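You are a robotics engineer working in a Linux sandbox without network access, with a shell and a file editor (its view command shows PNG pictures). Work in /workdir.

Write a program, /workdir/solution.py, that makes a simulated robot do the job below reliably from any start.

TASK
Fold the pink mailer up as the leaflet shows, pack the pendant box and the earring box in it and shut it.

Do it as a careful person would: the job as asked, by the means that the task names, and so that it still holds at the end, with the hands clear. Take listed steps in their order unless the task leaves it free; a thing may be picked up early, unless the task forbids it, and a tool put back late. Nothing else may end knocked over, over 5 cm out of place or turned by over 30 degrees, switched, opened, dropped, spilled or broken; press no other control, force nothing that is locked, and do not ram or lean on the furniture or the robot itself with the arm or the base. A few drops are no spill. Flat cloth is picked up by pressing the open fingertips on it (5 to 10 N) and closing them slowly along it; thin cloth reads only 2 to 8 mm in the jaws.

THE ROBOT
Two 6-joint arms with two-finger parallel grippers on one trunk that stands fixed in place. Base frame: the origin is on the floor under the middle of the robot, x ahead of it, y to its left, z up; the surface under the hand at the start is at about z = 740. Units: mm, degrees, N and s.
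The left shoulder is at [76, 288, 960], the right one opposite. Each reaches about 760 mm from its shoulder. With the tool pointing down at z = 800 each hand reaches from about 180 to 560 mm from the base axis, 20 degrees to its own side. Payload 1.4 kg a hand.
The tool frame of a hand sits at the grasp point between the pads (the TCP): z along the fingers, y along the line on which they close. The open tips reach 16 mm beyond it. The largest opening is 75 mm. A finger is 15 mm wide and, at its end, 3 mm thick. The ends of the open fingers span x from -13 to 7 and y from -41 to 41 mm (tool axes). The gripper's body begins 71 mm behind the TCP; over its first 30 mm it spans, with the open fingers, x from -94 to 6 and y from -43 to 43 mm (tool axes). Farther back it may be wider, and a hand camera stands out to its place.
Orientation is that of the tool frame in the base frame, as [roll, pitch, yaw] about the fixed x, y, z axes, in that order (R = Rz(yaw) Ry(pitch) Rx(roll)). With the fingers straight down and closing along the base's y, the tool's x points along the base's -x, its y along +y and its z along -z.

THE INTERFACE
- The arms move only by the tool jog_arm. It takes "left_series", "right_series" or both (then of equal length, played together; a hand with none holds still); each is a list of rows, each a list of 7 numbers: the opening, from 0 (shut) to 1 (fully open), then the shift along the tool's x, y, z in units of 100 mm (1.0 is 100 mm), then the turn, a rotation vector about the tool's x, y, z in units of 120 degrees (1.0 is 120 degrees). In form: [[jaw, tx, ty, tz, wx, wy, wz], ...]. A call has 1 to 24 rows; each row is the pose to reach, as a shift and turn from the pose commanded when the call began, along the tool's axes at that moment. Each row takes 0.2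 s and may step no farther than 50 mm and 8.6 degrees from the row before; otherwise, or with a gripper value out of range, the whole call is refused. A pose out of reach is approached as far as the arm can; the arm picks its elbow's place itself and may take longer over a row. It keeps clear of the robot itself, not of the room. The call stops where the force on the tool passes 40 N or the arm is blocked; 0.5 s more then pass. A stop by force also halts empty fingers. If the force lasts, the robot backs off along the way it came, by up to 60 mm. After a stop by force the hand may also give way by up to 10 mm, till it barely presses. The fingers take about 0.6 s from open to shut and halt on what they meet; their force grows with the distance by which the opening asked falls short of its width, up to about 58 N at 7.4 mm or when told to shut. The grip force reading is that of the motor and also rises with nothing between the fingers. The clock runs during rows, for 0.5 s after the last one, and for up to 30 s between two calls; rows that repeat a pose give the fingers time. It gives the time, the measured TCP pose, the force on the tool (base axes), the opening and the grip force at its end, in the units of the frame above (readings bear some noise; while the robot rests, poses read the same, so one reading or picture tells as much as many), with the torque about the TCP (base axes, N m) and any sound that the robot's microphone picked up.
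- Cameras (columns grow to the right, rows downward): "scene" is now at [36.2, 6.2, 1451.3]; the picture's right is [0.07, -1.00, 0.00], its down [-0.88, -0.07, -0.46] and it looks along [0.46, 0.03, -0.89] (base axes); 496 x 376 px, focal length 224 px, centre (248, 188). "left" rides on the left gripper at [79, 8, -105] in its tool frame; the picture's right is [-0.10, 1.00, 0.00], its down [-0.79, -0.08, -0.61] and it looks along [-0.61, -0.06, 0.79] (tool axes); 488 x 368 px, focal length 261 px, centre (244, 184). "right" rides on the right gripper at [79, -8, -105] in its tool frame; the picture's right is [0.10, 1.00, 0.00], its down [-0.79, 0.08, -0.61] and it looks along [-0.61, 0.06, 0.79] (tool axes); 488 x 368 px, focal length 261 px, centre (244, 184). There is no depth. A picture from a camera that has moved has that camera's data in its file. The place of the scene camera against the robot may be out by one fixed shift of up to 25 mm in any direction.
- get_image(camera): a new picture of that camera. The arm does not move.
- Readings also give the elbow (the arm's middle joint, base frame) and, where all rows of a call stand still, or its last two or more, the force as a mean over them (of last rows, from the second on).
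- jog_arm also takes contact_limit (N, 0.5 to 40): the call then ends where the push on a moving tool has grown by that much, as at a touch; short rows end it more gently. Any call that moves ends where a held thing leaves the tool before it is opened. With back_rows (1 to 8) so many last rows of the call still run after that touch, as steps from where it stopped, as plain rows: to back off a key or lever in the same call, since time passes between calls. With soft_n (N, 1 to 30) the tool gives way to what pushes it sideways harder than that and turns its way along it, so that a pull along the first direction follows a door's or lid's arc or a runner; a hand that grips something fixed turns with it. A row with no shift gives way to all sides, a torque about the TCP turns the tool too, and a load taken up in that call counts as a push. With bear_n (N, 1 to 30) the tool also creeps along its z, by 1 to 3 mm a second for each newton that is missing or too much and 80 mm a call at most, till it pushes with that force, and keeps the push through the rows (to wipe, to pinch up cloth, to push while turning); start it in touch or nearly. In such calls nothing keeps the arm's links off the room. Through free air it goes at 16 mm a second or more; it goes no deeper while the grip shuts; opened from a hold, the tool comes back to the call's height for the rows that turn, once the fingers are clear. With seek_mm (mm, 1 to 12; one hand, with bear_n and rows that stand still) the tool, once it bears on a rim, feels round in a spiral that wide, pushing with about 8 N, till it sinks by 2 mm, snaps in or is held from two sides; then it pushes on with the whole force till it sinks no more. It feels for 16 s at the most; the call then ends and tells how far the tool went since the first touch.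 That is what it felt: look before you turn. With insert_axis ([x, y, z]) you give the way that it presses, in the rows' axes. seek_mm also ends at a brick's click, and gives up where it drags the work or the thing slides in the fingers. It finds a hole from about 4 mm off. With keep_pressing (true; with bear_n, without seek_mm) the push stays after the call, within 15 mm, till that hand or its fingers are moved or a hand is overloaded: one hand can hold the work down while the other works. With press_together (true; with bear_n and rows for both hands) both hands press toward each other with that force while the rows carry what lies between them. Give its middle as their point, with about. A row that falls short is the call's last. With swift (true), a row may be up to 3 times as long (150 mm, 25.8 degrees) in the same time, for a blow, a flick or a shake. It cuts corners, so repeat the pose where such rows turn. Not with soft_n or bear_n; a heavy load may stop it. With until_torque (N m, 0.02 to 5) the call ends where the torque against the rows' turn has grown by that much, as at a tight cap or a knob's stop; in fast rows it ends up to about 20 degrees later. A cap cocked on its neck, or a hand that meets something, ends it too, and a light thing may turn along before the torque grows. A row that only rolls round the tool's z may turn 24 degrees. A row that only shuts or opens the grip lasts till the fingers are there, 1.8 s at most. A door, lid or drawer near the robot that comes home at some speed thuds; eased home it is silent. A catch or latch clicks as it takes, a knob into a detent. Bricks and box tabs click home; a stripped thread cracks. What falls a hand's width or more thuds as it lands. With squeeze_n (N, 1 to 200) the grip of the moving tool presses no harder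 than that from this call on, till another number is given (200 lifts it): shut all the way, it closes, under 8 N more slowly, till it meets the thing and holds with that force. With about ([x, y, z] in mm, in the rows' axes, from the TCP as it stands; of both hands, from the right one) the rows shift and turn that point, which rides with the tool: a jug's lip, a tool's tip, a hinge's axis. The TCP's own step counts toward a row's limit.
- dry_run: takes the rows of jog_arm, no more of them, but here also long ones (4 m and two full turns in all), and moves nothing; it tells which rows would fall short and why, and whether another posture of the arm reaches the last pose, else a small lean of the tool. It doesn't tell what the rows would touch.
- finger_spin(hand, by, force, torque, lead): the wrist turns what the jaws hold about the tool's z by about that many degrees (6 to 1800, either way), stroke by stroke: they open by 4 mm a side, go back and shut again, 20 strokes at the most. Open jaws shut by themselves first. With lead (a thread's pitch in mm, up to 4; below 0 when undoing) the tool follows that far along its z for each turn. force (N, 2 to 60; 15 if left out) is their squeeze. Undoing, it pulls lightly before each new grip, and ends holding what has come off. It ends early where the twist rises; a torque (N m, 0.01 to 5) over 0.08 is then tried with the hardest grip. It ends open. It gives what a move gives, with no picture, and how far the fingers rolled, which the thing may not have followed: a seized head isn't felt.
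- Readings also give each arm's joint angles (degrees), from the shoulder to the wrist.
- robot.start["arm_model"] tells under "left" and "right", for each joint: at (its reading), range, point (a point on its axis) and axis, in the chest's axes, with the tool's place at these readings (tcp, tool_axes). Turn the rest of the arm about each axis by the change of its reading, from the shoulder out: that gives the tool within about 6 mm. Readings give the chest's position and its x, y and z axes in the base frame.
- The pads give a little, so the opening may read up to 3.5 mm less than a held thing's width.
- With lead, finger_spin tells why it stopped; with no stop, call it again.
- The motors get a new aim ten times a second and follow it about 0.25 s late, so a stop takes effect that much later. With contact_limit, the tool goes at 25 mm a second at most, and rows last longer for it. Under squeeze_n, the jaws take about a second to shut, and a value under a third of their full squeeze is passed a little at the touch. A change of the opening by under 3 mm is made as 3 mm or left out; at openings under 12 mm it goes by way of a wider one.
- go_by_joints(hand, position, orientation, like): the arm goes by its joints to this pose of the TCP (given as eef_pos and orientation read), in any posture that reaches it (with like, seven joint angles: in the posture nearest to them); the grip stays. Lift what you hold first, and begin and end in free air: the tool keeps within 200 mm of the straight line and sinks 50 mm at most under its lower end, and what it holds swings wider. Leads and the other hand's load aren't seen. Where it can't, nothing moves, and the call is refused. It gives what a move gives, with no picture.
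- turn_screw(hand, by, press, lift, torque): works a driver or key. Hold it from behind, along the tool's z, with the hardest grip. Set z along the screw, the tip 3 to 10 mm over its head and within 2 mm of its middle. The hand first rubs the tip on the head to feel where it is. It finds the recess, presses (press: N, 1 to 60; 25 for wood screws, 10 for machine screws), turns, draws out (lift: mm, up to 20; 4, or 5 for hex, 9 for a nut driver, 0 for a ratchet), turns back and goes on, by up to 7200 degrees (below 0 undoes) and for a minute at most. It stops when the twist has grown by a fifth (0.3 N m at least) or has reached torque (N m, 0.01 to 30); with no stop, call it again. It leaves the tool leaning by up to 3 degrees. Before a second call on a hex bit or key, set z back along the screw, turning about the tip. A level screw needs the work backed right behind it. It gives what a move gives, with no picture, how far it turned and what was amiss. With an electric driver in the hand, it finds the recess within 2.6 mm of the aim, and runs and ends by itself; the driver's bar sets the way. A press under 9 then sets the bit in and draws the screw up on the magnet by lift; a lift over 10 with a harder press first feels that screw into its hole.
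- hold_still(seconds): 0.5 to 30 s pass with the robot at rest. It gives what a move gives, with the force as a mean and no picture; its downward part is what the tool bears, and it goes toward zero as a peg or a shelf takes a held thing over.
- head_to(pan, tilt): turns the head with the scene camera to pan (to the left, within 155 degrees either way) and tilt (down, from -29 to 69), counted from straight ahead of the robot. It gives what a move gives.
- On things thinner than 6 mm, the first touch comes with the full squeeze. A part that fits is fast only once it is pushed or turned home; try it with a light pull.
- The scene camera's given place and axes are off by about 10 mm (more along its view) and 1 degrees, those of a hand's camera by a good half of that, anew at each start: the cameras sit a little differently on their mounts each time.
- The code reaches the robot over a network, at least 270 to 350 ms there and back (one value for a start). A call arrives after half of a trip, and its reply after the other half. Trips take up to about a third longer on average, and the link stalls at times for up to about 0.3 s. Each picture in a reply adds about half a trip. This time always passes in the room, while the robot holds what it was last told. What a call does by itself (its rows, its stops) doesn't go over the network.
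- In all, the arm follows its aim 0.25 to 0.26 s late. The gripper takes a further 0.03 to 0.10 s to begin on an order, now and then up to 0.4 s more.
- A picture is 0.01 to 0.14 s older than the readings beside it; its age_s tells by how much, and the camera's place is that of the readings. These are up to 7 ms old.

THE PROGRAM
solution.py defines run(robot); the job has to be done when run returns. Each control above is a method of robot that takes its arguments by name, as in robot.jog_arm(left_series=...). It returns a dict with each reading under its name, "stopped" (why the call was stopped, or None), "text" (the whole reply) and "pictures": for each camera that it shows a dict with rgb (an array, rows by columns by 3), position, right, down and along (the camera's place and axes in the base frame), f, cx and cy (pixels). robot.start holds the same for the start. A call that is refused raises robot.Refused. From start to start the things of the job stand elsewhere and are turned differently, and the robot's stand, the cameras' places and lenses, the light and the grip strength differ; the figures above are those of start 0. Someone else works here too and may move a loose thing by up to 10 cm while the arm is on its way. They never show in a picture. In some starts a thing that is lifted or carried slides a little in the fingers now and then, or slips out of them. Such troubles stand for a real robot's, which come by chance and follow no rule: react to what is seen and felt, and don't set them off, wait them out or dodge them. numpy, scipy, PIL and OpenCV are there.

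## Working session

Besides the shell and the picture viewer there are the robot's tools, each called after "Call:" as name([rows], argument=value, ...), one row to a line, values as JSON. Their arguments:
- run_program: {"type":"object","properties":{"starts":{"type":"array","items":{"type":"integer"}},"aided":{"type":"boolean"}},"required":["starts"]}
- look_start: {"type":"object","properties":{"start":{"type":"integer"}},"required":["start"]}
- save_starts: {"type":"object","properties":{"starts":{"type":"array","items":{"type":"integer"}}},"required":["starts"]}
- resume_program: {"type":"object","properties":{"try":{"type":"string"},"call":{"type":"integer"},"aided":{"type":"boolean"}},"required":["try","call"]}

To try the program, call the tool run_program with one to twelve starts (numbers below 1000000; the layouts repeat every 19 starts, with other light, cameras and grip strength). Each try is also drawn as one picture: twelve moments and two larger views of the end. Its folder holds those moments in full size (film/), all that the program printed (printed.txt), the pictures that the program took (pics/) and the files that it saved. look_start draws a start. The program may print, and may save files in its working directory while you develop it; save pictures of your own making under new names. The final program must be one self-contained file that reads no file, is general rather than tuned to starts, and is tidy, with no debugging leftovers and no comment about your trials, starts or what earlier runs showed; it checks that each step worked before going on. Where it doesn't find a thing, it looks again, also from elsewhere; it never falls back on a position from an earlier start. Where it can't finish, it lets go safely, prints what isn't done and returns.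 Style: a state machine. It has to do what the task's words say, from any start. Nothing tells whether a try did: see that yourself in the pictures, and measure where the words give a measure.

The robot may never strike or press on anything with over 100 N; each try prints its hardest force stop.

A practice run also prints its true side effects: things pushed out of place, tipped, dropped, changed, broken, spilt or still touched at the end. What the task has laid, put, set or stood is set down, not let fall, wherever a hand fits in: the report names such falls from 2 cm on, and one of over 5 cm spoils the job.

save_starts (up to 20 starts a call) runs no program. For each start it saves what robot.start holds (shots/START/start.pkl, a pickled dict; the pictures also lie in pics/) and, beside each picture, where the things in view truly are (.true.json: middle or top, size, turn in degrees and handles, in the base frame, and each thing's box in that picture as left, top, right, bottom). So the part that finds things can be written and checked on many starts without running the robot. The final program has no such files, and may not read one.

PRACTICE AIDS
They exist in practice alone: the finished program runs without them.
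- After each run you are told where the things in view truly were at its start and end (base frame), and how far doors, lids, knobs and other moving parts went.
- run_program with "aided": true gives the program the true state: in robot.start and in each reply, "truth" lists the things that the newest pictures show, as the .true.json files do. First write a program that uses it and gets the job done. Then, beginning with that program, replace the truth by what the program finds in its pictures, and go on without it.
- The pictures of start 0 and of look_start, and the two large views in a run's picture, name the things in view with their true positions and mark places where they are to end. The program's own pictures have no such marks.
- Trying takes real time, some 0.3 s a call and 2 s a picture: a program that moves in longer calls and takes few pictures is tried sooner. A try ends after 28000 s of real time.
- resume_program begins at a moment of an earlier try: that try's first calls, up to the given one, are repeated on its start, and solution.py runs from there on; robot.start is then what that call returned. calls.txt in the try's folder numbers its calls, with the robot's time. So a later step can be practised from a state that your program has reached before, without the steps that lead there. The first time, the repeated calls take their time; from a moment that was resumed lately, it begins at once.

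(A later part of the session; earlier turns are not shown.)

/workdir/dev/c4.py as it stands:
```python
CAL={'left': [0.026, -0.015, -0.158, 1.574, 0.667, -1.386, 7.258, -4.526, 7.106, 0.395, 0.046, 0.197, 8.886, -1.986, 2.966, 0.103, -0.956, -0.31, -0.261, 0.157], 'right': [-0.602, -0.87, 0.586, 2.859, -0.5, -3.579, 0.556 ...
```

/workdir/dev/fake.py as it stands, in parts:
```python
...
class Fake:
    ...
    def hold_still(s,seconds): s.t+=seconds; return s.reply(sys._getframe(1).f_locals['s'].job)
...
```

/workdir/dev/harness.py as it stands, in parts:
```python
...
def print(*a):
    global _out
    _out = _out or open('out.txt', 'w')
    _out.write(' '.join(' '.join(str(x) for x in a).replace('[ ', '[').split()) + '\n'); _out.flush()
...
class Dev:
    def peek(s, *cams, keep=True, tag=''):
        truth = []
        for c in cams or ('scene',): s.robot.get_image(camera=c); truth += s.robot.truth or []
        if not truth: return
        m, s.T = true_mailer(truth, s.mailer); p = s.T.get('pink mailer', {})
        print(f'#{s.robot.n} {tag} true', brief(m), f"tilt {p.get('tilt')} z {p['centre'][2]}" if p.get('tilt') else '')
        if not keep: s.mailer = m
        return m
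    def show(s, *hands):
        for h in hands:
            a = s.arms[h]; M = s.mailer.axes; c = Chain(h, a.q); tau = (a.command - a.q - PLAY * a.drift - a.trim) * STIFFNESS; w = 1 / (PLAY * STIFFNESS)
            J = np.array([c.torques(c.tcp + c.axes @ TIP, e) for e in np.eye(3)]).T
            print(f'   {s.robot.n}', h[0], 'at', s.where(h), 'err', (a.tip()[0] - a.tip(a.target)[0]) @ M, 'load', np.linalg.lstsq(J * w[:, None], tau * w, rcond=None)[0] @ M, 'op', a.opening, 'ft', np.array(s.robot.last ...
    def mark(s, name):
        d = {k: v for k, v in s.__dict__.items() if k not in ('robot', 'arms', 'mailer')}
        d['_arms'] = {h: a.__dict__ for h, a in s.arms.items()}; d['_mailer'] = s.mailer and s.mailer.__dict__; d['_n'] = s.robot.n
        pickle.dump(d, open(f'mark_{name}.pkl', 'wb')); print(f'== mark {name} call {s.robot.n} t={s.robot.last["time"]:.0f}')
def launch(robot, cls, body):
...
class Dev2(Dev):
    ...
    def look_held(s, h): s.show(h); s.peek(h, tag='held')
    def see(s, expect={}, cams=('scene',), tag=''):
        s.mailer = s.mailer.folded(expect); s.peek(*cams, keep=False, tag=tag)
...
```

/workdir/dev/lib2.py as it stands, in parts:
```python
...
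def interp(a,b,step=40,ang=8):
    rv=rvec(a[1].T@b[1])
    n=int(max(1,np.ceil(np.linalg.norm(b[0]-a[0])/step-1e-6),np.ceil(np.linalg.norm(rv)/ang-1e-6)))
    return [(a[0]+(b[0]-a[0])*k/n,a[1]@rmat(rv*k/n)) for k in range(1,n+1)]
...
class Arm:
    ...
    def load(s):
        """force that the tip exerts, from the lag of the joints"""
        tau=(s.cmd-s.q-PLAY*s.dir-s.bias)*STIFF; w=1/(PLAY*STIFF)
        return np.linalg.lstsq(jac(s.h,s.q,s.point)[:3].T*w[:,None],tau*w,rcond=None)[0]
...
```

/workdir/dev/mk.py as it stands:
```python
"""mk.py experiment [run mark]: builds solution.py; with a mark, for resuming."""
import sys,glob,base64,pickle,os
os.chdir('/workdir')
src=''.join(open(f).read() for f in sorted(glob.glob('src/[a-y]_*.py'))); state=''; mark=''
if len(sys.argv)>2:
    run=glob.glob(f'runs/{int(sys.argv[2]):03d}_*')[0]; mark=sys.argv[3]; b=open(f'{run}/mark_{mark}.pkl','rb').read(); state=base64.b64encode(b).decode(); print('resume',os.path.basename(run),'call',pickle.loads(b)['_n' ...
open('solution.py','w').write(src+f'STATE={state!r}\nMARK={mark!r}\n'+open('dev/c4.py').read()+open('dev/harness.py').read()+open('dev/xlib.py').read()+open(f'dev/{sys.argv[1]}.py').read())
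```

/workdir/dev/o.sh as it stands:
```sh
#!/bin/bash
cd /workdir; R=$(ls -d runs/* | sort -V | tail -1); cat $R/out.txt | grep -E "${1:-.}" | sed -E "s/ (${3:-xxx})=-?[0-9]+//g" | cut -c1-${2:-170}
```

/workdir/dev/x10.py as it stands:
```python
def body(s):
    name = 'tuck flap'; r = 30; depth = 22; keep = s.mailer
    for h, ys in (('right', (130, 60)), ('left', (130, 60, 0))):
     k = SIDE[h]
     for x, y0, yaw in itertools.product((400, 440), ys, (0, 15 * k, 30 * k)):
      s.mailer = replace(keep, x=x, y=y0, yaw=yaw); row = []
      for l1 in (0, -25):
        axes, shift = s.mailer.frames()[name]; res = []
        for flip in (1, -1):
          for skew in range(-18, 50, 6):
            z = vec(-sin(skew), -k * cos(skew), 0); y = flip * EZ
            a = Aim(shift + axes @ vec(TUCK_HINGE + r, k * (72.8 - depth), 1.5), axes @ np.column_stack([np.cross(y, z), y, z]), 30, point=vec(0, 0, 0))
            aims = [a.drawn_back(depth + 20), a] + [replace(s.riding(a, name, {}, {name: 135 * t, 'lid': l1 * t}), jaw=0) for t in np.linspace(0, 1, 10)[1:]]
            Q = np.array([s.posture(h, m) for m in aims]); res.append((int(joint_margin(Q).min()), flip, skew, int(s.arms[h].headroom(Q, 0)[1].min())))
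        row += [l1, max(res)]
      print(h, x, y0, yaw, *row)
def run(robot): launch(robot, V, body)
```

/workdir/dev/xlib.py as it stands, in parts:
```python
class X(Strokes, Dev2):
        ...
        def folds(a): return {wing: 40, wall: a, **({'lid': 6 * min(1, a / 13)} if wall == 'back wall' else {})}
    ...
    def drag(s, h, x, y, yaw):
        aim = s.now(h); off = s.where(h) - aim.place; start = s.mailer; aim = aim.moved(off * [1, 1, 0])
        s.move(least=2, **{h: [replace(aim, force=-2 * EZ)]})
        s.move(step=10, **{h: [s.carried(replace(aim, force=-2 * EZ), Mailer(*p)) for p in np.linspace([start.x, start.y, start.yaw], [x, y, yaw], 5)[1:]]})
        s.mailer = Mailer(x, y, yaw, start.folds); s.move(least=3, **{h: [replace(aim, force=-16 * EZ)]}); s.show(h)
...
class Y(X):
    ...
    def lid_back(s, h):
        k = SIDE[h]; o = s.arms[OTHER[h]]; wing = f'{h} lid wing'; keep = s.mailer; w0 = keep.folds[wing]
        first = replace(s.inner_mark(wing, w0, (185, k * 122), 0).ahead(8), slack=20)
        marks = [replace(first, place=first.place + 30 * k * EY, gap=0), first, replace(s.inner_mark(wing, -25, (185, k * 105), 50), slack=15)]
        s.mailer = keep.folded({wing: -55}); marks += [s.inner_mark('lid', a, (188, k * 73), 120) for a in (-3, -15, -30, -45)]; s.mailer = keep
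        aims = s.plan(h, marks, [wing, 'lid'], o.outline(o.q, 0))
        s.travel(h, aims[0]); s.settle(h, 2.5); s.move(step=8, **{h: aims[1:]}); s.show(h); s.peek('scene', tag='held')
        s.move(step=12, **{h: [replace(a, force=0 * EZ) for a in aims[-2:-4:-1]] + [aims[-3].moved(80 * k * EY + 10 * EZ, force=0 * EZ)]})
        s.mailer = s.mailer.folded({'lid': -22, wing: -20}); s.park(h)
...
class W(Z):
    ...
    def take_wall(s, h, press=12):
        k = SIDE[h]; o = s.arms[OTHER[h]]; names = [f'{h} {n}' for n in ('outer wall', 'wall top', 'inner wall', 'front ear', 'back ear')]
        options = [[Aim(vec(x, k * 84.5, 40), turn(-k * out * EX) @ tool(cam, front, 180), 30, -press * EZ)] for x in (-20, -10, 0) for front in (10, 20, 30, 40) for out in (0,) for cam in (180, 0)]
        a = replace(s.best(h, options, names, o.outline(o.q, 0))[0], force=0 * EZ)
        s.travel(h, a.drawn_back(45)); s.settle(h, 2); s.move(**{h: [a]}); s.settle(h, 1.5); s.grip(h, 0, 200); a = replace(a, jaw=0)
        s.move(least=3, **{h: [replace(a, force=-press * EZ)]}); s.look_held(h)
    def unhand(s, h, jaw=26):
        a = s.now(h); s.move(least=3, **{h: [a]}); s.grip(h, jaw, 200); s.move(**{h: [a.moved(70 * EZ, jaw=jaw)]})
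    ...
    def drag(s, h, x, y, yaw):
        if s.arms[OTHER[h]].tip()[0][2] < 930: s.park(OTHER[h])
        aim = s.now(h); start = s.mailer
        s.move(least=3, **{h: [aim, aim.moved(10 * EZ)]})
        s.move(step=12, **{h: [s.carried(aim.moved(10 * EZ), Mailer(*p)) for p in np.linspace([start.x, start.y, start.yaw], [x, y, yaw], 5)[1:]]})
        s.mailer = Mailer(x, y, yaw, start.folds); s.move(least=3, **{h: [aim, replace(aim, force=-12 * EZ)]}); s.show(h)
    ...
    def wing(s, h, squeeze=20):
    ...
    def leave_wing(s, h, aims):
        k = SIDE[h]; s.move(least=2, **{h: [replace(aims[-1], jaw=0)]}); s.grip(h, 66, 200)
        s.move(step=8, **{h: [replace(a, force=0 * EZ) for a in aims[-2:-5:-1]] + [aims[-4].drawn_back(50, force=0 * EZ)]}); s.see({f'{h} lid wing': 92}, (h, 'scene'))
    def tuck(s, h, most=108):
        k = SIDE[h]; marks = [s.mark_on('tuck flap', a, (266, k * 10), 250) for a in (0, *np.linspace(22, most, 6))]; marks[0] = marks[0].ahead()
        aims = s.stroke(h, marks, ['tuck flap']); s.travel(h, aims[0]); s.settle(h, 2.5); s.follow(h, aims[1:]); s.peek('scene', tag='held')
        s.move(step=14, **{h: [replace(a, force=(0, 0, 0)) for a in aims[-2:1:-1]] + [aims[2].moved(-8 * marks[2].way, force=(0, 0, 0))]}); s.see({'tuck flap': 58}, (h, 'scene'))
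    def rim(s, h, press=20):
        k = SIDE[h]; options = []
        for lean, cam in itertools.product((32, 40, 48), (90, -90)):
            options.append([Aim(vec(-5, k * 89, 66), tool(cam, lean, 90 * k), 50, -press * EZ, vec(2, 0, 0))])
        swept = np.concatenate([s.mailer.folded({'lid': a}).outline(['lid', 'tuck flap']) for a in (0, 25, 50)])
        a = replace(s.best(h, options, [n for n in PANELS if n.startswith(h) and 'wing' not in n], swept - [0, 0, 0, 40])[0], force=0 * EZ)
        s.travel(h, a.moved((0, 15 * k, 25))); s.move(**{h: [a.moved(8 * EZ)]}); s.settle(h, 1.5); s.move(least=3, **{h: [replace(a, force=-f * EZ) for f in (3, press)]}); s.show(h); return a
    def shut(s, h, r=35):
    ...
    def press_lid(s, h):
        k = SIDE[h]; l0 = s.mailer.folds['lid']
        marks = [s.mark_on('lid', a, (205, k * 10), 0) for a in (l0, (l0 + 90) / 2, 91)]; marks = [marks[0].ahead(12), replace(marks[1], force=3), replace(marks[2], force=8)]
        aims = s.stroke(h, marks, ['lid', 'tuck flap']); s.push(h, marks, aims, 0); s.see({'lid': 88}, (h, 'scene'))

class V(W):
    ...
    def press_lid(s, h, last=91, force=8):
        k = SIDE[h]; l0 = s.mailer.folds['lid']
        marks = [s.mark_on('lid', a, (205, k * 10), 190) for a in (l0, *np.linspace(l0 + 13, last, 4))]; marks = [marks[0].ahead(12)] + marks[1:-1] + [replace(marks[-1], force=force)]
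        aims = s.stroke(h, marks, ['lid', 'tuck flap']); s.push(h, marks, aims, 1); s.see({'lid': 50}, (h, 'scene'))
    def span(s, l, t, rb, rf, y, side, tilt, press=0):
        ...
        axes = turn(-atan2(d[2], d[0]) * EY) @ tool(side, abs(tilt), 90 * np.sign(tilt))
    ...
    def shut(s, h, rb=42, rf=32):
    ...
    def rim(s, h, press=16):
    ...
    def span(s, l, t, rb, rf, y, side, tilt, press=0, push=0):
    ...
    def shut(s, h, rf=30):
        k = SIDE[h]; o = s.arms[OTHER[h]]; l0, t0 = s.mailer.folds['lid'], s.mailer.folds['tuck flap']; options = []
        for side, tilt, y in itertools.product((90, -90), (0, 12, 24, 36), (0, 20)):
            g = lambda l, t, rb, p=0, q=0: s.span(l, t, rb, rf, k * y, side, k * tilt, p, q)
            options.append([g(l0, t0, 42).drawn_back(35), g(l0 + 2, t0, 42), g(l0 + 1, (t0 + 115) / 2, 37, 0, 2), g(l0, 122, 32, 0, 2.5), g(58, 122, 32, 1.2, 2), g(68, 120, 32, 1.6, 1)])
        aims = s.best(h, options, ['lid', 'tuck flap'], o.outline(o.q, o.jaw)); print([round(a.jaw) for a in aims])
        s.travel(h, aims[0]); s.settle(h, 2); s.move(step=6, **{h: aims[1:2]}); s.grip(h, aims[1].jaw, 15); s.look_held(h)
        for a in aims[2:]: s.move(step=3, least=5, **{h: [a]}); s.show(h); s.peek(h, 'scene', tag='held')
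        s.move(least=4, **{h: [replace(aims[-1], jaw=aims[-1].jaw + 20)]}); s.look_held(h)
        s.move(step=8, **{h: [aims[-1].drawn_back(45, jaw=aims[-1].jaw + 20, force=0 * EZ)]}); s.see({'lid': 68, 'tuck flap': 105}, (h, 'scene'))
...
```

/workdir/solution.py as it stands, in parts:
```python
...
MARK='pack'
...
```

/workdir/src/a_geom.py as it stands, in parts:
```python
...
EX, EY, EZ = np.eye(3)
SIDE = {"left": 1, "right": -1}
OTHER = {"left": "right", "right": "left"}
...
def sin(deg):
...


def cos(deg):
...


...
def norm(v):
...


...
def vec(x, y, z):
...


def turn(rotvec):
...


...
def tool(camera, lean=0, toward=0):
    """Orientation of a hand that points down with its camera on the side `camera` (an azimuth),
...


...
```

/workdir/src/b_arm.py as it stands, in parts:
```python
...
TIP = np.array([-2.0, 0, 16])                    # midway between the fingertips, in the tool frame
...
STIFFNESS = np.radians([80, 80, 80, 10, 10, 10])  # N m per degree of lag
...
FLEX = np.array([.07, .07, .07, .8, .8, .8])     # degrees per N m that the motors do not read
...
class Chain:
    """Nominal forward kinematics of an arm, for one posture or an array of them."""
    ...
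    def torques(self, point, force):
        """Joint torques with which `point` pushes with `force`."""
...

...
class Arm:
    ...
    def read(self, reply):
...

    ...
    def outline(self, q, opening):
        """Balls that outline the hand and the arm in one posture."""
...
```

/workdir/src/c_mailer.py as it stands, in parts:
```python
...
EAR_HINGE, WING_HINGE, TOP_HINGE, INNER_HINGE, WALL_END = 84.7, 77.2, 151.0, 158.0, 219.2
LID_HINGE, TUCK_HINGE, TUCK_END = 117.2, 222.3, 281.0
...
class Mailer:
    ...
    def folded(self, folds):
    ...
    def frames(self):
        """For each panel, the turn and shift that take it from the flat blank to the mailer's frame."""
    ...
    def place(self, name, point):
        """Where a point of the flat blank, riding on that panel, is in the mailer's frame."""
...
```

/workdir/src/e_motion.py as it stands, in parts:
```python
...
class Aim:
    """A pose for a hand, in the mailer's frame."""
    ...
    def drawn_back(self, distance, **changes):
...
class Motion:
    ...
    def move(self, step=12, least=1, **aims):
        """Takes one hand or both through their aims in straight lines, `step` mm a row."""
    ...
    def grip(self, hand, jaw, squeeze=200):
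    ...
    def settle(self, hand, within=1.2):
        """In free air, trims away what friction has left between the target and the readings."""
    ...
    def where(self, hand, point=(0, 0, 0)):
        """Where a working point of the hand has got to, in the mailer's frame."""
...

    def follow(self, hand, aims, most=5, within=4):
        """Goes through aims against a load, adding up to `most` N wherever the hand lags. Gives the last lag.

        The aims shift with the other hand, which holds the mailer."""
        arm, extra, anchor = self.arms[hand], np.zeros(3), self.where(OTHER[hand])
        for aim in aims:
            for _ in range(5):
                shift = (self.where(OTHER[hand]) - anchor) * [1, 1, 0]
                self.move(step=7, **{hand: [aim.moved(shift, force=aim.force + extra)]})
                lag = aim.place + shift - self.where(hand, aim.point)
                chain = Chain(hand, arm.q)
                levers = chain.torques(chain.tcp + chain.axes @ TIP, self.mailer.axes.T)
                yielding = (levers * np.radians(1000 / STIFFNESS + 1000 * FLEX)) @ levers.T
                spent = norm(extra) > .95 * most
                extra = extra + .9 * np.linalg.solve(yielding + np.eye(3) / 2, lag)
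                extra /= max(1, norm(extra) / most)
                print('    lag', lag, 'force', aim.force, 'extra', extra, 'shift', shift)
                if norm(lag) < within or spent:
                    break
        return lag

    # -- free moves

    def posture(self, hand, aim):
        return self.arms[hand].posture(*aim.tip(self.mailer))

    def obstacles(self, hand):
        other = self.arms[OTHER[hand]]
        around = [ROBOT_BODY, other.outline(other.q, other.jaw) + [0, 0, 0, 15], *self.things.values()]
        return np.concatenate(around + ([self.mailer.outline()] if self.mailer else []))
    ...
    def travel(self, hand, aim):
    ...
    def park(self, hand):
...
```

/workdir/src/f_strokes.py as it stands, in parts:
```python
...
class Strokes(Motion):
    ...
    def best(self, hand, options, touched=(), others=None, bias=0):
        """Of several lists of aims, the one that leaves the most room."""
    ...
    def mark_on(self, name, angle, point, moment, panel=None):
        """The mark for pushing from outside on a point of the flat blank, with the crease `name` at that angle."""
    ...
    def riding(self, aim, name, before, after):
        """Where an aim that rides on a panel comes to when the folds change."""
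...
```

```bash
cd /workdir; sed -i 's/name: 135 \* t/name: 92 * t/; s/for l1 in (0, -25)/for l1 in (0, -12, -25)/; s/(400, 440), ys, (0, 15 \* k, 30 \* k)/(380, 410, 440), ys, (0,)/; s/range(-18, 50, 6)/range(-18, 80, 6)/' dev/x10.py; python3 dev/mk.py x10 61 pack && python3 dev/fake.py; cat /tmp/out.txt; python3 - <<'EOF'
import json,glob
for n in range(19):
    T={}
    for c in ('scene','left','right'):
        for t in json.load(open(f'/workdir/shots/{n}/pics/000_{c}.true.json'))['things']: T[t['name']]=t
    g=lambda k:(T[k].get('centre') or T[k].get('top'))[:2]+[T[k]['yaw']] if k in T else None
    print(n,'mailer',g('pink mailer'),'board',g('order board'),'leaflet',g('mailer leaflet'), [k for k in T if not any(w in k for w in ('mailer','board','box'))])
EOF
```

```text
resume 061_start4 call 360
fake end 0 calls 0 s
right 380 130 0 0 (-2, 1, 60, 80) -12 (16, 1, 54, 120) -25 (33, 1, 42, 149)
right 380 60 0 0 (-9, 1, 0, 79) -12 (10, 1, 60, 121) -25 (28, 1, 42, 148)
right 410 130 0 0 (1, 1, 0, 80) -12 (17, 1, 48, 118) -25 (32, 1, 36, 143)
right 410 60 0 0 (-4, 1, 0, 79) -12 (12, 1, 54, 119) -25 (28, 1, 36, 142)
right 440 130 0 0 (5, 1, 0, 80) -12 (17, 1, 42, 115) -25 (35, 1, 36, 143)
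right 440 60 0 0 (0, 1, 0, 79) -12 (12, 1, 48, 117) -25 (29, 1, 36, 142)
left 380 130 0 0 (-9, 1, 18, 78) -12 (4, 1, 48, 104) -25 (4, 1, 54, 135)
left 380 60 0 0 (-3, 1, 6, 79) -12 (12, 1, 18, 86) -25 (19, 1, 30, 106)
left 380 0 0 0 (-6, 1, 18, 79) -12 (8, -1, 60, 118) -25 (25, -1, 36, 140)
left 410 130 0 0 (-6, 1, 24, 78) -12 (1, 1, 54, 106) -25 (1, 1, 54, 135)
left 410 60 0 0 (1, 1, 12, 78) -12 (15, 1, 24, 89) -25 (16, 1, 30, 106)
left 410 0 0 0 (-1, 1, 18, 78) -12 (8, 1, 42, 100) -25 (26, -1, 30, 134)
left 440 130 0 0 (-6, 1, 36, 77) -12 (-3, 1, 54, 106) -25 (-3, 1, 54, 134)
left 440 60 0 0 (4, 1, 12, 78) -12 (12, 1, 30, 93) -25 (12, 1, 30, 106)
left 440 0 0 0 (1, 1, 18, 78) -12 (10, 1, 42, 100) -25 (24, -1, 30, 134)
0 mailer [287.0, 135.0, -109.0] board [377.0, -246.0, 11.0] leaflet None []
1 mailer [397.0, 191.0, -118.0] board None leaflet None []
2 mailer [387.0, 190.0, -100.0] board None leaflet None []
3 mailer [364.0, 71.0, -100.0] board [428.0, -244.0, -111.0] leaflet None []
4 mailer [424.0, -25.0, -105.0] board [476.0, -310.0, -56.0] leaflet None []
5 mailer [367.0, 188.0, -124.0] board [299.0, -169.0, 175.0] leaflet None []
6 mailer [495.0, 218.0, -101.0] board None leaflet None []
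7 mailer [290.0, 56.0, -68.0] board [383.0, -265.0, -173.0] leaflet None []
8 mailer [382.0, 155.0, -53.0] board None leaflet None []
9 mailer [338.0, 101.0, -72.0] board None leaflet None []
10 mailer [434.0, 232.0, -92.0] board None leaflet None []
11 mailer [300.0, 146.0, -86.0] board None leaflet None []
12 mailer [290.0, 248.0, -66.0] board [364.0, -114.0, -172.0] leaflet None []
13 mailer [338.0, 166.0, -113.0] board None leaflet None []
14 mailer [287.0, 137.0, -75.0] board None leaflet None []
15 mailer [313.0, 165.0, -103.0] board None leaflet None []
16 mailer [289.0, 53.0, -71.0] board [423.0, -210.0, 135.0] leaflet None []
17 mailer [356.0, 166.0, -114.0] board None leaflet None []
18 mailer [346.0, 238.0, -70.0] board None leaflet None []
```

```bash
cd /workdir; cat >> dev/xlib.py <<'EOF'
    def tuck(s, h, most=105, back=-25, r=33, depth=26):
        k = SIDE[h]; name = 'tuck flap'; o = s.arms[OTHER[h]]; options = []; t0, l0 = s.mailer.folds[name], s.mailer.folds['lid']
        axes, shift = s.mailer.frames()[name]
        for skew, flip in itertools.product((24, 32, 40, 48, 56), (1, -1)):
            z = vec(-sin(skew), -k * cos(skew), 0); y = flip * EZ
            a = Aim(shift + axes @ vec(TUCK_HINGE + r, k * (72.8 - depth), 1.5), axes @ np.column_stack([np.cross(y, z), y, z]), 30, point=vec(0, 0, 0))
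            def ride(l, t, f): return replace(s.riding(a, name, {}, {name: t, 'lid': l}), jaw=0, force=-f * s.mailer.folded({'lid': l}).frames()['lid'][0][:, 2])
            options.append([a.drawn_back(depth + 20), a] + [ride(l0 + (back - l0) * u, t0 + (most - t0) * u, 3.5 * min(1, .3 + 2 * u)) for u in np.linspace(0, 1, 8)[1:]] + [ride(-15, 70, 1), ride(-8, 42, 0)])
        aims = s.best(h, options, [name, 'lid', f'{h} lid wing'], o.outline(o.q, o.jaw))
        s.travel(h, aims[0]); s.settle(h, 2); s.move(step=8, **{h: aims[1:2]}); s.grip(h, 0, 200); s.look_held(h)
        s.move(step=12, **{h: aims[2:-2]}); s.show(h); s.peek('scene', h, tag='held')
        s.move(step=12, **{h: aims[-2:]}); s.move(least=3, **{h: [replace(aims[-1], jaw=30), aims[-1].drawn_back(depth + 25, jaw=30)]}); s.see({name: 42, 'lid': -8}, ('scene', h))
EOF
cat > dev/x9.py <<'EOF'
def body(s):
    go = [MARK in ('', FIRST)]
    def stage(name):
        if not go[0]: go[0] = name == MARK; return False
        if name == STOP: go[0] = False; globals()['MARK'] = 'never'
        return go[0]
    if stage('p4'):
        s.take_wall(Rr); s.drag(Rr, 435, 110, 0); s.unhand(Rr); s.park(Rr); s.see(); s.mark('p4')
    if stage('tuck'):
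        s.take_wall(L); s.tuck(Rr); s.mark('tuck')
    if stage('rwing'):
        a = s.wing(Rr); s.leave_wing(Rr, a); s.mark('rwing')
    if stage('lwing'):
        s.unhand(L); s.park(L); s.see(); s.rim(Rr); a = s.wing(L); s.leave_wing(L, a); s.mark('lwing')
    if stage('lid'):
        s.press_lid(L, 84, 1.9); s.show(Rr); s.mark('lid')
    if stage('shut'):
        s.shut(L); s.show(Rr); s.mark('shut')
    if stage('press'):
        s.press_lid(L); s.park(L); s.unhand(Rr, 20); s.park(Rr); s.see(); s.robot.hold_still(seconds=30); s.see(); s.mark('press')
FIRST, STOP = 'pack', ''
def run(robot): launch(robot, V, body)
EOF
sed -i 's/g(l0, 122, 32, 0, 2.5), g(58, 122, 32, 1.2, 2), g(68, 120, 32, 1.6, 1)/g(l0, 124, 30, 0, 2.5), g(58, 124, 30, 1.2, 2), g(70, 124, 30, 1.6, 1)/' dev/xlib.py
python3 dev/mk.py x9 61 pack && python3 dev/fake.py; grep -E "plan|Error|Trouble|^\[" /tmp/out.txt | cut -c1-200
```

```text
resume 061_start4 call 360
fake end 67 calls 205 s
plan r cost 2.2 c180 l30 t180 | jm 60@0 table 83@0 body 40@0 card 22@0 arm 211@0 [-10. -84.5 40. ]
plan l cost 1.5 c180 l30 t180 | jm 45@0 table 83@0 body 95@0 card 22@0 arm 312@0 [-10. 84.5 40. ]
plan r cost 0.1 c269 l50 t271 c275 l51 t261 c286 l58 t245 c298 l69 t235 c312 l83 t230 c286 l58 t245 | jm 16@8 table 107@8 body 64@8 card 30@8 arm 63@7 [58.7 -82. 232.3]
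plan r cost 16.0 c270 l54 t270 | jm 35@0 table 94@0 body 102@0 card 9@7 arm 80@7 [ 81. -110.1 110.1]
plan r cost 3.9 c180 l52 t270 | jm 42@0 table 80@0 body 121@0 card 35@0 arm 301@0 [-15. -83.3 66. ]
plan l cost 31.7 c270 l46 t90 | jm 5@0 table 103@0 body 84@0 card 3@7 arm 113@7 [82.6 109.1 109.8]
plan l cost 0.5 c165 l36 t100 c165 l12 t100 c165 l12 t60 | jm 17@2 table 128@4 body 114@0 card -22@4 arm 61@4 back [5 1 0 0 0]
plan l cost 130.3 c278 l42 t61 c272 l36 t83 c260 l45 t124 c256 l53 t132 | jm 4@0 table 56@5 body 71@5 card -11@5 arm 59@5 [-12.3 20.6 146.5]
[68, 68, 54, 31, 31, 31]
plan l cost 0.0 c165 l12 t120 | jm 32@0 table 121@4 body 128@4 card 33@4 arm 64@1 back [0 0 0 0 0]
```

```bash
cd /workdir; cat >> dev/xlib.py <<'EOF'
    def shut(s, h, rf=30):
        k = SIDE[h]; o = s.arms[OTHER[h]]; l0, t0 = s.mailer.folds['lid'], s.mailer.folds['tuck flap']; options = []; l1 = max(l0 + 3, 86 - t0 / 2)
        for side, tilt, y in itertools.product((90, -90), (0, 12, 24, 36), (0, 20)):
            g = lambda l, t, rb, p=0, q=0: s.span(l, t, rb, rf, k * y, side, k * tilt, p, q)
            flat = g(l1, t0 + 5, 44, 1); front = flat.point - np.sign(flat.axes[0, 1]) * flat.jaw / 2 * EY
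            def on(l): return replace(flat, place=s.mark_on('lid', l, (TUCK_HINGE + rf, k * y), 0, 'tuck flap').place, force=0 * EZ, point=front)
            options.append([on(l0 - 12), on(l0), flat, g((l1 + 50) / 2, 88, 37, .5, 2), g(49, 124, 30, 0, 2.5), g(58, 124, 30, 1.2, 2), g(70, 124, 30, 1.6, 1)])
        keep = s.mailer; s.mailer = keep.folded({'lid': 75}); aims = s.best(h, options, ['lid', 'tuck flap'], o.outline(o.q, o.jaw)); s.mailer = keep; print([round(a.jaw) for a in aims])
        s.travel(h, aims[0]); s.settle(h, 2); s.move(step=6, **{h: aims[1:3]}); s.grip(h, aims[1].jaw, 15); s.look_held(h)
        for a in aims[3:]: s.move(step=3, least=5, **{h: [a]}); s.show(h); s.peek(h, tag='held')
        s.move(least=4, **{h: [replace(aims[-1], jaw=aims[-1].jaw + 20)]}); s.look_held(h)
        s.move(step=8, **{h: [aims[-1].drawn_back(45, jaw=aims[-1].jaw + 20, force=0 * EZ)]}); s.see({'lid': 68, 'tuck flap': 105}, (h, 'scene'))
EOF
python3 dev/mk.py x9 61 pack && python3 dev/fake.py; grep -E "plan|Error|Trouble|^\[" /tmp/out.txt | cut -c1-200 | tail -3
```

```text
resume 061_start4 call 360
fake end 64 calls 196 s
plan l cost 0.5 c91 l25 t75 c86 l31 t128 c81 l47 t146 | jm 15@0 table 88@6 body 49@6 card 32@6 arm 70@2 [-38.1 0. 155.3]
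[69, 69, 69, 51, 31, 31, 31]
plan l cost 0.0 c165 l12 t120 | jm 32@0 table 121@4 body 128@4 card 33@4 arm 64@1 back [0 0 0 0 0]
```

Call:
resume_program(try="061_start4", call=360, aided=true)

```text
start 4: the program ran to its end; ended at 901 s after 62 calls; force stops 0; side effects: mailer right side is still touched; mailer right roll is still touched; mailer right dust is still touched; picture: runs/073_start4/film.png
truly, at the start (base frame, mm): pink mailer middle [424.0, -25.0, 741.0], turned -105.0 degrees; pendant box middle [517.0, -282.0, 757.0], turned -56.0 degrees; pink mailer inside top [428.0, -26.0, 743.0], turned -105.0 degrees; earring box middle [430.0, -341.0, 757.0], turned -56.0 degrees; pink mailer left inner wall middle [472.0, 158.0, 741.0], turned to 0.0 degrees (shut 90.0, open 0.0); pink mailer left front ear middle [370.0, 101.0, 741.0], turned to -0.0 degrees (shut 90.0, open 0.0); pink mailer left wall top middle [463.0, 125.0, 741.0], turned to 0.0 degrees (shut 90.0, open 0.0); pink mailer left outer wall middle [454.0, 91.0, 741.0], turned to -0.0 degrees (shut 90.0, open 0.0); order board middle [476.0, -310.0, 744.0], turned -56.0 degrees; pink mailer right inner wall middle [376.0, -208.0, 741.0], turned to 0.0 degrees (shut 90.0, open 0.0); pink mailer right wall top middle [384.0, -175.0, 741.0], turned to 0.0 degrees (shut 90.0, open 0.0); pink mailer front wall middle [341.0, -3.0, 741.0], turned to 0.0 degrees (shut 90.0, open 0.0)
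truly, at the end (base frame, mm): pink mailer middle [433.0, 119.0, 741.0], turned -101.0 degrees; pendant box middle [443.0, 150.0, 752.0], turned -100.0 degrees; pink mailer inside top [437.0, 118.0, 743.0], turned -101.0 degrees; earring box middle [431.0, 85.0, 752.0], turned -100.0 degrees; pink mailer right wall top middle [417.0, 35.0, 805.0], turned to 87.3 degrees (shut 90.0, open 0.0); pink mailer right outer wall middle [416.0, 32.0, 773.0], turned to 89.6 degrees (shut 90.0, open 0.0); pink mailer right inner wall middle [418.0, 39.0, 774.0], turned to 92.0 degrees (shut 90.0, open 0.0); pink mailer right lid wing middle [465.0, 11.0, 857.0], turned to 7.6 degrees (shut 90.0, open 0.0); pink mailer front wall middle [379.0, 129.0, 773.0], turned to 89.6 degrees (shut 90.0, open 0.0); pink mailer back wall middle [486.0, 109.0, 773.0], turned to 90.3 degrees (shut 90.0, open 0.0); pink mailer lid middle [486.0, 109.0, 857.0], turned to -1.0 degrees (shut 90.0, open 0.0); pink mailer tuck flap middle [469.0, 112.0, 931.0], turned to 40.0 degrees (shut 90.0, open 0.0); pink mailer left inner wall middle [448.0, 199.0, 774.0], turned to 91.2 degrees (shut 90.0, open 0.0); pink mailer left wall top middle [448.0, 202.0, 805.0], turned to 88.1 degrees (shut 90.0, open 0.0); pink mailer left front ear middle [419.0, 208.0, 772.0], turned to 89.6 degrees (shut 90.0, open 0.0); pink mailer left outer wall middle [449.0, 206.0, 773.0], turned to 89.6 degrees (shut 90.0, open 0.0)
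truly, parts that move: pink mailer left inner wall turns from 90 (shut) to 0 (open) degrees: 0 at the start, 0 to 92.7 on the way, 91.2 at the end; pink mailer left front ear turns from 90 (shut) to 0 (open) degrees: -0 at the start, -0 to 90 on the way, 89.6 at the end; pink mailer left wall top turns from 90 (shut) to 0 (open) degrees: 0 at the start, 0 to 88.4 on the way, 88.1 at the end; pink mailer left outer wall turns from 90 (shut) to 0 (open) degrees: -0 at the start, -0 to 90.4 on the way, 89.6 at the end; pink mailer right inner wall turns from 90 (shut) to 0 (open) degrees: 0 at the start, 0 to 92.9 on the way, 92 at the end; pink mailer right wall top turns from 90 (shut) to 0 (open) degrees: 0 at the start, 0 to 87.6 on the way, 87.3 at the end; pink mailer front wall turns from 90 (shut) to 0 (open) degrees: 0 at the start, 0 to 89.6 on the way, 89.6 at the end; pink mailer left lid wing turns from 90 (shut) to 0 (open) degrees: -2.7 at the start, -2.7 to -2.6 on the way, -2.6 at the end
FAILED                ~~~~~~^^^
  File "solution.py", line 1221, in wing
    aims = s.best(h, options, [name, 'lid'], o.outline(o.q, o.jaw))
  File "solution.py", line 690, in best
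    raise Trouble(f"the {hand} hand has no room for its stroke")
<run_path>.Trouble: the left hand has no room for its stroke
```

```bash
cd /workdir; dev/o.sh "^[^p]" 200 'lfe|lbe|low|lwt|liw|rfe|rbe|row|rwt|riw|fw|bw'
```

```text
364 r at [-8.1 -78.5 40.5] err [-2.6 1.6 -4.4] load [-0.3 -0.6 -11.7] op 8.8 ft [1. 3. 12.]
#365 held true 376.0 127.2 2.9 lw=-3
368 r at [-12.2 -83.2 40.4] err [-6.6 -2.4 -4.8] load [ 0.2 -0.2 -12.8] op 8.8 ft [-2. -1. 14.]
#373 true 430.9 109.2 0.6 lw=-3
== mark p4 call 373 t=810
382 l at [-4.3 82.7 42.6] err [-0.7 0.2 -1.8] load [-0.3 0. -12.4] op 8.8 ft [-2. 1. 12.]
#383 held true 431.0 107.3 0.6 lw=-3
390 r at [58.2 -47.5 195.5] err [0.5 -0.6 -6.6] load [-0.4 -0.6 0.8] op 2.0 ft [2. -0. 0.]
#391 held true 430.9 107.5 0.7 lw=-3
392 r at [69.3 -48.7 168. ] err [2.4 -3.2 0.6] load [3.3 0.6 -1.5] op 2.0 ft [-2. 0. 4.]
#394 held true 431.4 107.5 0.8 L=-14 tf=98 lw=-3
#398 true 431.4 107.5 0.8 tf=40 lw=-3
== mark tuck call 398 t=851
401 r at [80.2 -91.2 124. ] err [20.1 -8.2 6.8] load [-2.4 3.7 -0.5] op 71.7 ft [6. -2. -1.]
#402 held true 430.4 108.2 0.4 L=7 tf=40 lw=-3 rw=17 tilt 1 z 742.0
403 r at [75.2 -54.2 124.8] err [18.6 -9.8 6.8] load [-1. 3.8 -1.6] op 50.3 ft [4. -3. 1.]
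#404 held true 429.8 108.6 0.0 L=8 tf=37 lw=-3 rw=21
405 r at [64.1 -43.8 122.2] err [8.5 -0.4 4.4] load [-1.1 -0.2 -0.1] op 0.0 ft [1. -2. 0.]
#406 held true 429.6 108.3 -0.1 L=6 tf=40 lw=-3 rw=17
#411 true 423.7 106.6 -3.0 L=4 tf=40 lw=-3 rw=12
== mark rwing call 411 t=877
#416 true 430.6 112.4 -12.6 tf=40 lw=-3 rw=8
420 r at [-13.9 -81.6 62.1] err [-2.6 -2.3 -9. ] load [ 0.4 2. -14.8] op 11.2 ft [-1. -2. 15.]
#422 true 432.8 118.9 -10.6 tf=40 lw=-3 rw=8
422 r at [-17.5 -87.9 62.1] err [-2.7 -2.2 -9. ] load [ 0.5 2. -14.8] op 11.2 ft [-1. -2. 15.]
opt [-28 -24 -8 0 5 8 10 13] [-7 93 -6 108 45 66] c270 l46 t90
opt [-36 -32 -20 -6 0 2 5 9] [-8 99 -13 116 38 61] c270 l54 t90
opt [-46 -42 -33 -16 -9 -5 -1 2] [-9 107 -22 126 32 54] c270 l62 t90
opt [-60 -56 -47 -37 -22 -17 -13 -7] [-9 116 -34 140 26 44] c270 l70 t90
Traceback (most recent call last): File "solution.py", line 926, in launch try: body(job) ~~~~^^^^^ File "solution.py", line 1370, in body s.unhand(L); s.park(L); s.see(); s.rim(Rr); a = s.wing(L); s.
```

```bash
cd /workdir; python3 - <<'EOF'
s=open('src/e_motion.py').read()
a=s.index('    def follow('); b=s.index('    # -- free moves')
s=s[:a]+'''    def drive(self, hand, aims, most=4.0, within=3.0):
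        """Goes through aims against a load, pushing up to `most` N harder wherever the hand lags. Gives the last lag."""
        arm, extra, lag = self.arms[hand], 0.0, 0.0
        for aim in aims:
            way = aim.force / max(norm(aim.force), 1e-6)
            for _ in range(3):
                self.move(step=7, least=2, **{hand: [replace(aim, force=aim.force + extra * way)]})
                lag, spent = (aim.place - self.where(hand, aim.point)) @ way, extra >= most
                chain = Chain(hand, arm.q)
                levers = chain.torques(chain.tcp + chain.axes @ TIP, self.mailer.axes @ way)
                give = levers ** 2 @ np.radians(1000 / STIFFNESS + 1000 * FLEX)
                extra = np.clip(extra + .8 * lag / (give + .5), -norm(aim.force) / 2, most)
                print(f'    lag {lag:.1f} force {norm(aim.force):.1f} extra {extra:.1f} give {give:.1f}', aim.place - self.where(hand, aim.point))
                if lag < within or spent:
                    break
        return lag

'''+s[b:]
open('src/e_motion.py','w').write(s)
EOF
cat >> dev/xlib.py <<'EOF'
    def wing(s, h, squeeze=20):
        k = SIDE[h]; name = f'{h} lid wing'; o = s.arms[OTHER[h]]; options = []; w0 = s.mailer.folds[name]; keep = s.mailer; l0 = keep.folds['lid']
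        for lean, cam, spin in itertools.product((38, 46, 54, 62), (-90,), (0, -15, 15)):
            axes = turn(spin * k * EZ) @ tool(cam, lean, 90 * k); front = -np.sign(axes[0, 1]); aims = []
            for a, jaw, f, l in ((w0 - 28, 74, 0, 0), (w0, 74, 0, 0), (20, 74, 1.8, 6), (42, 74, 1.8, 6), (64, 74, 1.9, 4), (85, 74, 2, 1), (105, 74, 2.1, 0), (125, 66, 2.2, -2)):
                s.mailer = keep.folded({'lid': l0 + l}); m = s.mark_on(name, a, (168, k * (WING_HINGE + 40)), 0); s.mailer = keep
                aims.append(Aim(m.place, axes, jaw, f * m.way, vec(2, front * (jaw / 2 + np.interp(a, [0, 60, 110], [6, 2, 0])), 0)))
            aims.append(Aim(s.mailer.place('lid', (168, k * 44, 4)), tool(cam, lean, 90 * k), 50, point=vec(2, 0, 0)))
            options.append(aims)
        aims = s.best(h, options, [name, 'lid'], o.outline(o.q, o.jaw))
        s.travel(h, aims[0]); s.settle(h, 2.5); s.drive(h, aims[1:6]); s.look_held(h); s.drive(h, aims[6:]); s.look_held(h)
        s.grip(h, 0, squeeze); s.look_held(h); return aims
EOF
python3 dev/mk.py x9 73 tuck && python3 dev/fake.py; grep -E "plan|Error|Trouble|^\[" /tmp/out.txt | cut -c1-200
```

```text
resume 073_start4 call 398
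FAILED                                                                           ~~~~~~~^^^^^^^^^^^^^
  File "solution.py", line 518, in drive
    way = aim.force / max(norm(aim.force), 1e-6)
          ~~~~~~~~~~^~~~~~~~~~~~~~~~~~~~~~~~~~~~
TypeError: unsupported operand type(s) for /: 'tuple' and 'float'

fake end 8 calls 13 s
plan r cost 24.9 c255 l62 t255 c270 l62 t270 | jm 36@8 table 77@3 body 124@8 card 2@8 arm 80@8 [ 77.2 -111.9 114.6]
Traceback (most recent call last): File "solution.py", line 922, in launch try: body(job) ~~~~^^^^^ File "solution.py", line 1376, in body a = s.wing(Rr); s.leave_wing(Rr, a); s.mark('rwing') File "so
```

```bash
cd /workdir; sed -i 's/way = aim.force \/ max(norm(aim.force), 1e-6)/way = np.array(aim.force) \/ max(norm(aim.force), 1e-6)/' src/e_motion.py; python3 dev/mk.py x9 73 tuck && python3 dev/fake.py; grep -E "plan|Error|Trouble|^\[" /tmp/out.txt | cut -c1-200
```

```text
resume 073_start4 call 398
fake end 55 calls 158 s
plan r cost 24.9 c255 l62 t255 c270 l62 t270 | jm 36@8 table 77@3 body 124@8 card 2@8 arm 80@8 [ 77.2 -111.9 114.6]
plan r cost 3.7 c180 l52 t270 | jm 41@0 table 80@0 body 121@0 card 35@0 arm 304@0 [-15. -83.3 66. ]
plan l cost 9.5 c270 l38 t90 | jm 10@0 table 120@3 body 98@0 card 9@8 arm 103@8 [78.9 110.8 114.5]
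plan l cost 0.4 c165 l24 t120 c165 l12 t100 c165 l12 t60 | jm 19@2 table 128@4 body 127@4 card -28@4 arm 61@4 back [4 0 0 0 0]
plan l cost 0.3 c91 l25 t75 c86 l31 t128 c81 l46 t146 | jm 16@0 table 89@6 body 47@6 card 30@6 arm 70@2 [-37. 0. 156.9]
[70, 70, 70, 51, 31, 31, 31]
plan l cost 0.0 c165 l12 t120 | jm 33@0 table 122@4 body 124@4 card 33@4 arm 65@1 back [0 0 0 0 0]
```

Call:
resume_program(try="073_start4", call=398, aided=true)

```text
start 4: the program ran to its end; ended at 1056 s after 97 calls; force stops 0; side effects: none; picture: runs/074_start4/film.png
truly, at the start (base frame, mm): pink mailer middle [424.0, -25.0, 741.0], turned -105.0 degrees; pendant box middle [517.0, -282.0, 757.0], turned -56.0 degrees; pink mailer inside top [428.0, -26.0, 743.0], turned -105.0 degrees; earring box middle [430.0, -341.0, 757.0], turned -56.0 degrees; pink mailer left inner wall middle [472.0, 158.0, 741.0], turned to 0.0 degrees (shut 90.0, open 0.0); pink mailer left front ear middle [370.0, 101.0, 741.0], turned to -0.0 degrees (shut 90.0, open 0.0); pink mailer left wall top middle [463.0, 125.0, 741.0], turned to 0.0 degrees (shut 90.0, open 0.0); pink mailer left outer wall middle [454.0, 91.0, 741.0], turned to -0.0 degrees (shut 90.0, open 0.0); order board middle [476.0, -310.0, 744.0], turned -56.0 degrees; pink mailer right inner wall middle [376.0, -208.0, 741.0], turned to 0.0 degrees (shut 90.0, open 0.0); pink mailer right wall top middle [384.0, -175.0, 741.0], turned to 0.0 degrees (shut 90.0, open 0.0); pink mailer front wall middle [341.0, -3.0, 741.0], turned to 0.0 degrees (shut 90.0, open 0.0)
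truly, at the end (base frame, mm): pink mailer middle [431.0, 112.0, 741.0], turned -89.0 degrees; pink mailer left wall top middle [430.0, 197.0, 805.0], turned to 87.8 degrees (shut 90.0, open 0.0); order board middle [475.0, -310.0, 744.0], turned -56.0 degrees; pink mailer left outer wall middle [430.0, 200.0, 773.0], turned to 89.6 degrees (shut 90.0, open 0.0); pink mailer tuck flap middle [371.0, 111.0, 869.0], turned to 29.2 degrees (shut 90.0, open 0.0); pink mailer lid middle [441.0, 112.0, 835.0], turned to 53.3 degrees (shut 90.0, open 0.0); pink mailer front wall middle [377.0, 111.0, 773.0], turned to 89.9 degrees (shut 90.0, open 0.0); pink mailer back wall middle [484.0, 112.0, 773.0], turned to 91.0 degrees (shut 90.0, open 0.0); pink mailer right lid wing middle [428.0, 37.0, 817.0], turned to 97.0 degrees (shut 90.0, open 0.0); pink mailer right wall top middle [431.0, 26.0, 804.0], turned to 93.1 degrees (shut 90.0, open 0.0); pink mailer right outer wall middle [431.0, 23.0, 773.0], turned to 89.6 degrees (shut 90.0, open 0.0)
truly, parts that move: pink mailer left inner wall turns from 90 (shut) to 0 (open) degrees: 0 at the start, 0 to 92.7 on the way, 91.5 at the end; pink mailer left front ear turns from 90 (shut) to 0 (open) degrees: -0 at the start, -0 to 90 on the way, 89.5 at the end; pink mailer left wall top turns from 90 (shut) to 0 (open) degrees: 0 at the start, 0 to 88 on the way, 87.8 at the end; pink mailer left outer wall turns from 90 (shut) to 0 (open) degrees: -0 at the start, -0 to 90.4 on the way, 89.6 at the end; pink mailer right inner wall turns from 90 (shut) to 0 (open) degrees: 0 at the start, 0 to 92.9 on the way, 86.2 at the end; pink mailer right wall top turns from 90 (shut) to 0 (open) degrees: 0 at the start, 0 to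 94.2 on the way, 93.1 at the end; pink mailer front wall turns from 90 (shut) to 0 (open) degrees: 0 at the start, 0 to 89.9 on the way, 89.9 at the end; pink mailer lid turns from 90 (shut) to 0 (open) degrees: -0.7 at the start, -13.8 to 87.3 on the way, 53.3 at the end
```

```bash
cd /workdir; dev/o.sh "^[^p]" 200 'lfe|lbe|low|lwt|liw|rfe|rbe|row|rwt|riw|fw|bw'
```

```text
lag 0.0 force 0.0 extra 0.0 give 0.0 [-0.4 0.9 -0.8]
lag -2.9 force 1.8 extra -0.3 give 8.5 [3.2 0.1 -0.9]
lag 5.7 force 1.8 extra 0.3 give 8.0 [-3.9 4.1 -0.2]
lag 3.4 force 1.8 extra 0.6 give 7.9 [-1.9 3. 0.2]
lag 1.8 force 1.8 extra 0.8 give 7.9 [-0.8 1.9 -0.1]
lag -1.4 force 1.9 extra 0.6 give 6.2 [2.2 -0.4 1.9]
lag -3.8 force 2.0 extra 0.0 give 4.6 [-1.4 -3.9 -4.6]
406 r at [55. -87. 123.] err [0.9 4.8 5. ] load [-0.1 1.7 0. ] op 74.1 ft [3. -1. 0.]
#407 held true 430.9 108.3 0.8 tf=40 lw=-3 rw=92 tilt 1 z 742.0
lag -1.9 force 2.1 extra -0.4 give 3.5 [0.7 -2.2 -1.1]
lag -0.1 force 2.2 extra -0.4 give 3.3 [0.8 -0.8 -0. ]
lag 0.0 force 0.0 extra -0.0 give 0.0 [4.3 1.9 1.1]
410 r at [50.5 -45. 116.2] err [-3.7 -1.7 -0.9] load [0.7 0.8 0. ] op 50.3 ft [-1. -1. -0.]
#411 held true 431.1 108.2 0.7 L=-2 tf=40 lw=-3 rw=138
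412 r at [54. -43. 118.4] err [-0.6 0.1 1. ] load [0.4 0.5 -0.5] op 6.8 ft [-2. -1. 0.]
#413 held true 431.1 108.2 0.7 tf=11 lw=-3 rw=172
#418 true 431.0 108.0 0.7 tf=40 lw=-3 rw=97
== mark rwing call 418 t=883
#423 true 431.5 108.1 0.3 tf=28 lw=-3 rw=97
430 r at [-12.3 -80.7 64.4] err [-1.1 -1.2 -6.9] load [ 0.1 2.3 -16.6] op 11.2 ft [0. -2. 18.]
#432 true 431.5 108.9 0.3 tf=28 lw=-3 rw=97
432 r at [-12.2 -81.5 64.4] err [-1.1 -1.2 -6.9] load [ 0.1 2.3 -16.6] op 11.2 ft [0. -2. 18.]
lag 0.0 force 0.0 extra 0.0 give 0.0 [-1.1 0.3 -0.7]
lag -5.7 force 1.8 extra -0.7 give 6.5 [5.5 1.4 0.2]
lag 5.9 force 1.8 extra 0.0 give 6.5 [-5. -3.3 -0.3]
lag 4.2 force 1.8 extra 0.5 give 6.5 [-3. -3. 0.1]
lag 2.6 force 1.8 extra 0.8 give 6.5 [-1.3 -2.4 -0.4]
lag -0.2 force 1.9 extra 0.8 give 5.5 [0.7 -0.2 1.9]
lag -2.2 force 2.0 extra 0.4 give 4.3 [2.4 2. 1.3]
441 l at [49.4 91.4 113.1] err [-2.5 -3.1 -1. ] load [-0.1 -1.8 0.6] op 73.8 ft [4. 3. -1.]
#442 held true 430.0 109.5 1.3 tf=28 lw=96 rw=97
lag -0.1 force 2.1 extra -0.0 give 3.5 [2.2 0.7 0.4]
lag -1.5 force 2.2 extra -0.3 give 3.3 [-0.9 1.2 0.3]
lag 0.0 force 0.0 extra -0.0 give 0.0 [3.5 -2.3 2. ]
445 l at [50.1 47.9 112.3] err [-3. 2.1 -1.8] load [0.8 -1. -0.4] op 49.3 ft [-3. 0. 0.]
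#446 held true 430.2 109.7 1.3 L=-3 tf=28 lw=143 rw=97
447 l at [50.3 45.7 111. ] err [-2.8 0.1 -3. ] load [0.3 0.1 0.3] op 7.1 ft [0. 1. 0.]
#448 held true 430.1 109.8 1.3 tf=29 lw=172 rw=97
#453 true 430.1 109.8 1.3 tf=29 lw=98 rw=97
== mark lwing call 453 t=942
456 l at [-21.9 7.8 73.7] err [6.1 0.9 -2.9] load [-1.1 -0. -1.5] op 0.0 ft [-3. 2. 1.]
#458 held true 430.0 110.1 1.5 L=84 tf=29 lw=98 rw=97
#461 true 430.0 110.1 1.4 L=46 tf=29 lw=98 rw=97
461 r at [-13.1 -81.2 64. ] err [-1.9 -0. -7.4] load [ 0.1 1.8 -16.7] op 10.9 ft [-0. -1. 16.]
== mark lid call 461 t=962
[72, 72, 72, 51, 31, 31, 31]
465 l at [-41.2 13.1 90.6] err [-0.6 0.6 0.6] load [-0.4 -0.1 -0.9] op 71.4 ft [2. 0. 3.]
#466 held true 430.0 110.3 1.3 L=72 tf=37 lw=98 rw=97
467 l at [-40.3 15.5 93.8] err [-6.1 2.5 -2.3] load [2.4 -0.3 -1.8] op 51.0 ft [0. -0. 1.]
#468 held true 430.1 110.3 1.3 L=72 tf=48 lw=98 rw=97
469 l at [-11.7 12.4 115.6] err [7.9 -0.1 4.2] load [0.3 0.2 -1. ] op 31.3 ft [4. -1. 1.]
#470 held true 431.0 110.5 0.7 L=65 tf=40 lw=98 rw=97
471 l at [-18. 12.3 105.5] err [6.8 0.1 5. ] load [-0.4 0.1 -1.8] op 31.3 ft [4. -1. 1.]
#472 held true 431.0 110.4 0.8 L=72 tf=40 lw=98 rw=97
473 l at [-27.4 14.3 85.1] err [2.8 2. 1.6] load [-2.7 0.7 0.6] op 31.3 ft [-0. -0. 4.]
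#474 held true 431.0 110.4 0.8 L=86 tf=38 lw=98 rw=97
475 l at [-21.5 12.3 92.5] err [8. 0.1 8. ] load [1.2 -1.3 -4.9] op 50.7 ft [1. 1. 3.]
#476 held true 431.0 110.4 0.8 L=87 tf=32 lw=98 rw=97
#479 true 430.8 110.6 0.8 L=69 tf=33 lw=98 rw=97
479 r at [-13. -81.2 64. ] err [-1.8 0.5 -7.3] load [ 0.1 1.6 -16.5] op 10.9 ft [0. -4. 17.]
== mark shut call 479 t=994
481 l at [-27.5 9.7 71.1] err [-0.8 -0.6 4.4] load [ 1.2 -0.1 -11.1] op 0.0 ft [-2. 2. 12.]
#483 held true 431.0 110.7 0.7 L=87 tf=24 lw=98 rw=97
#486 true 431.1 110.8 0.7 L=75 tf=28 lw=98 rw=97
TEXT 488 stopped in row 3 (right hand): the held thing left the tool; the commanded pose is now the measured one None []
#493 true 430.9 111.7 0.4 L=53 tf=29 lw=98 rw=97
#495 true 430.9 111.7 0.4 L=53 tf=29 lw=98 rw=97
== mark press call 495 t=1055
```

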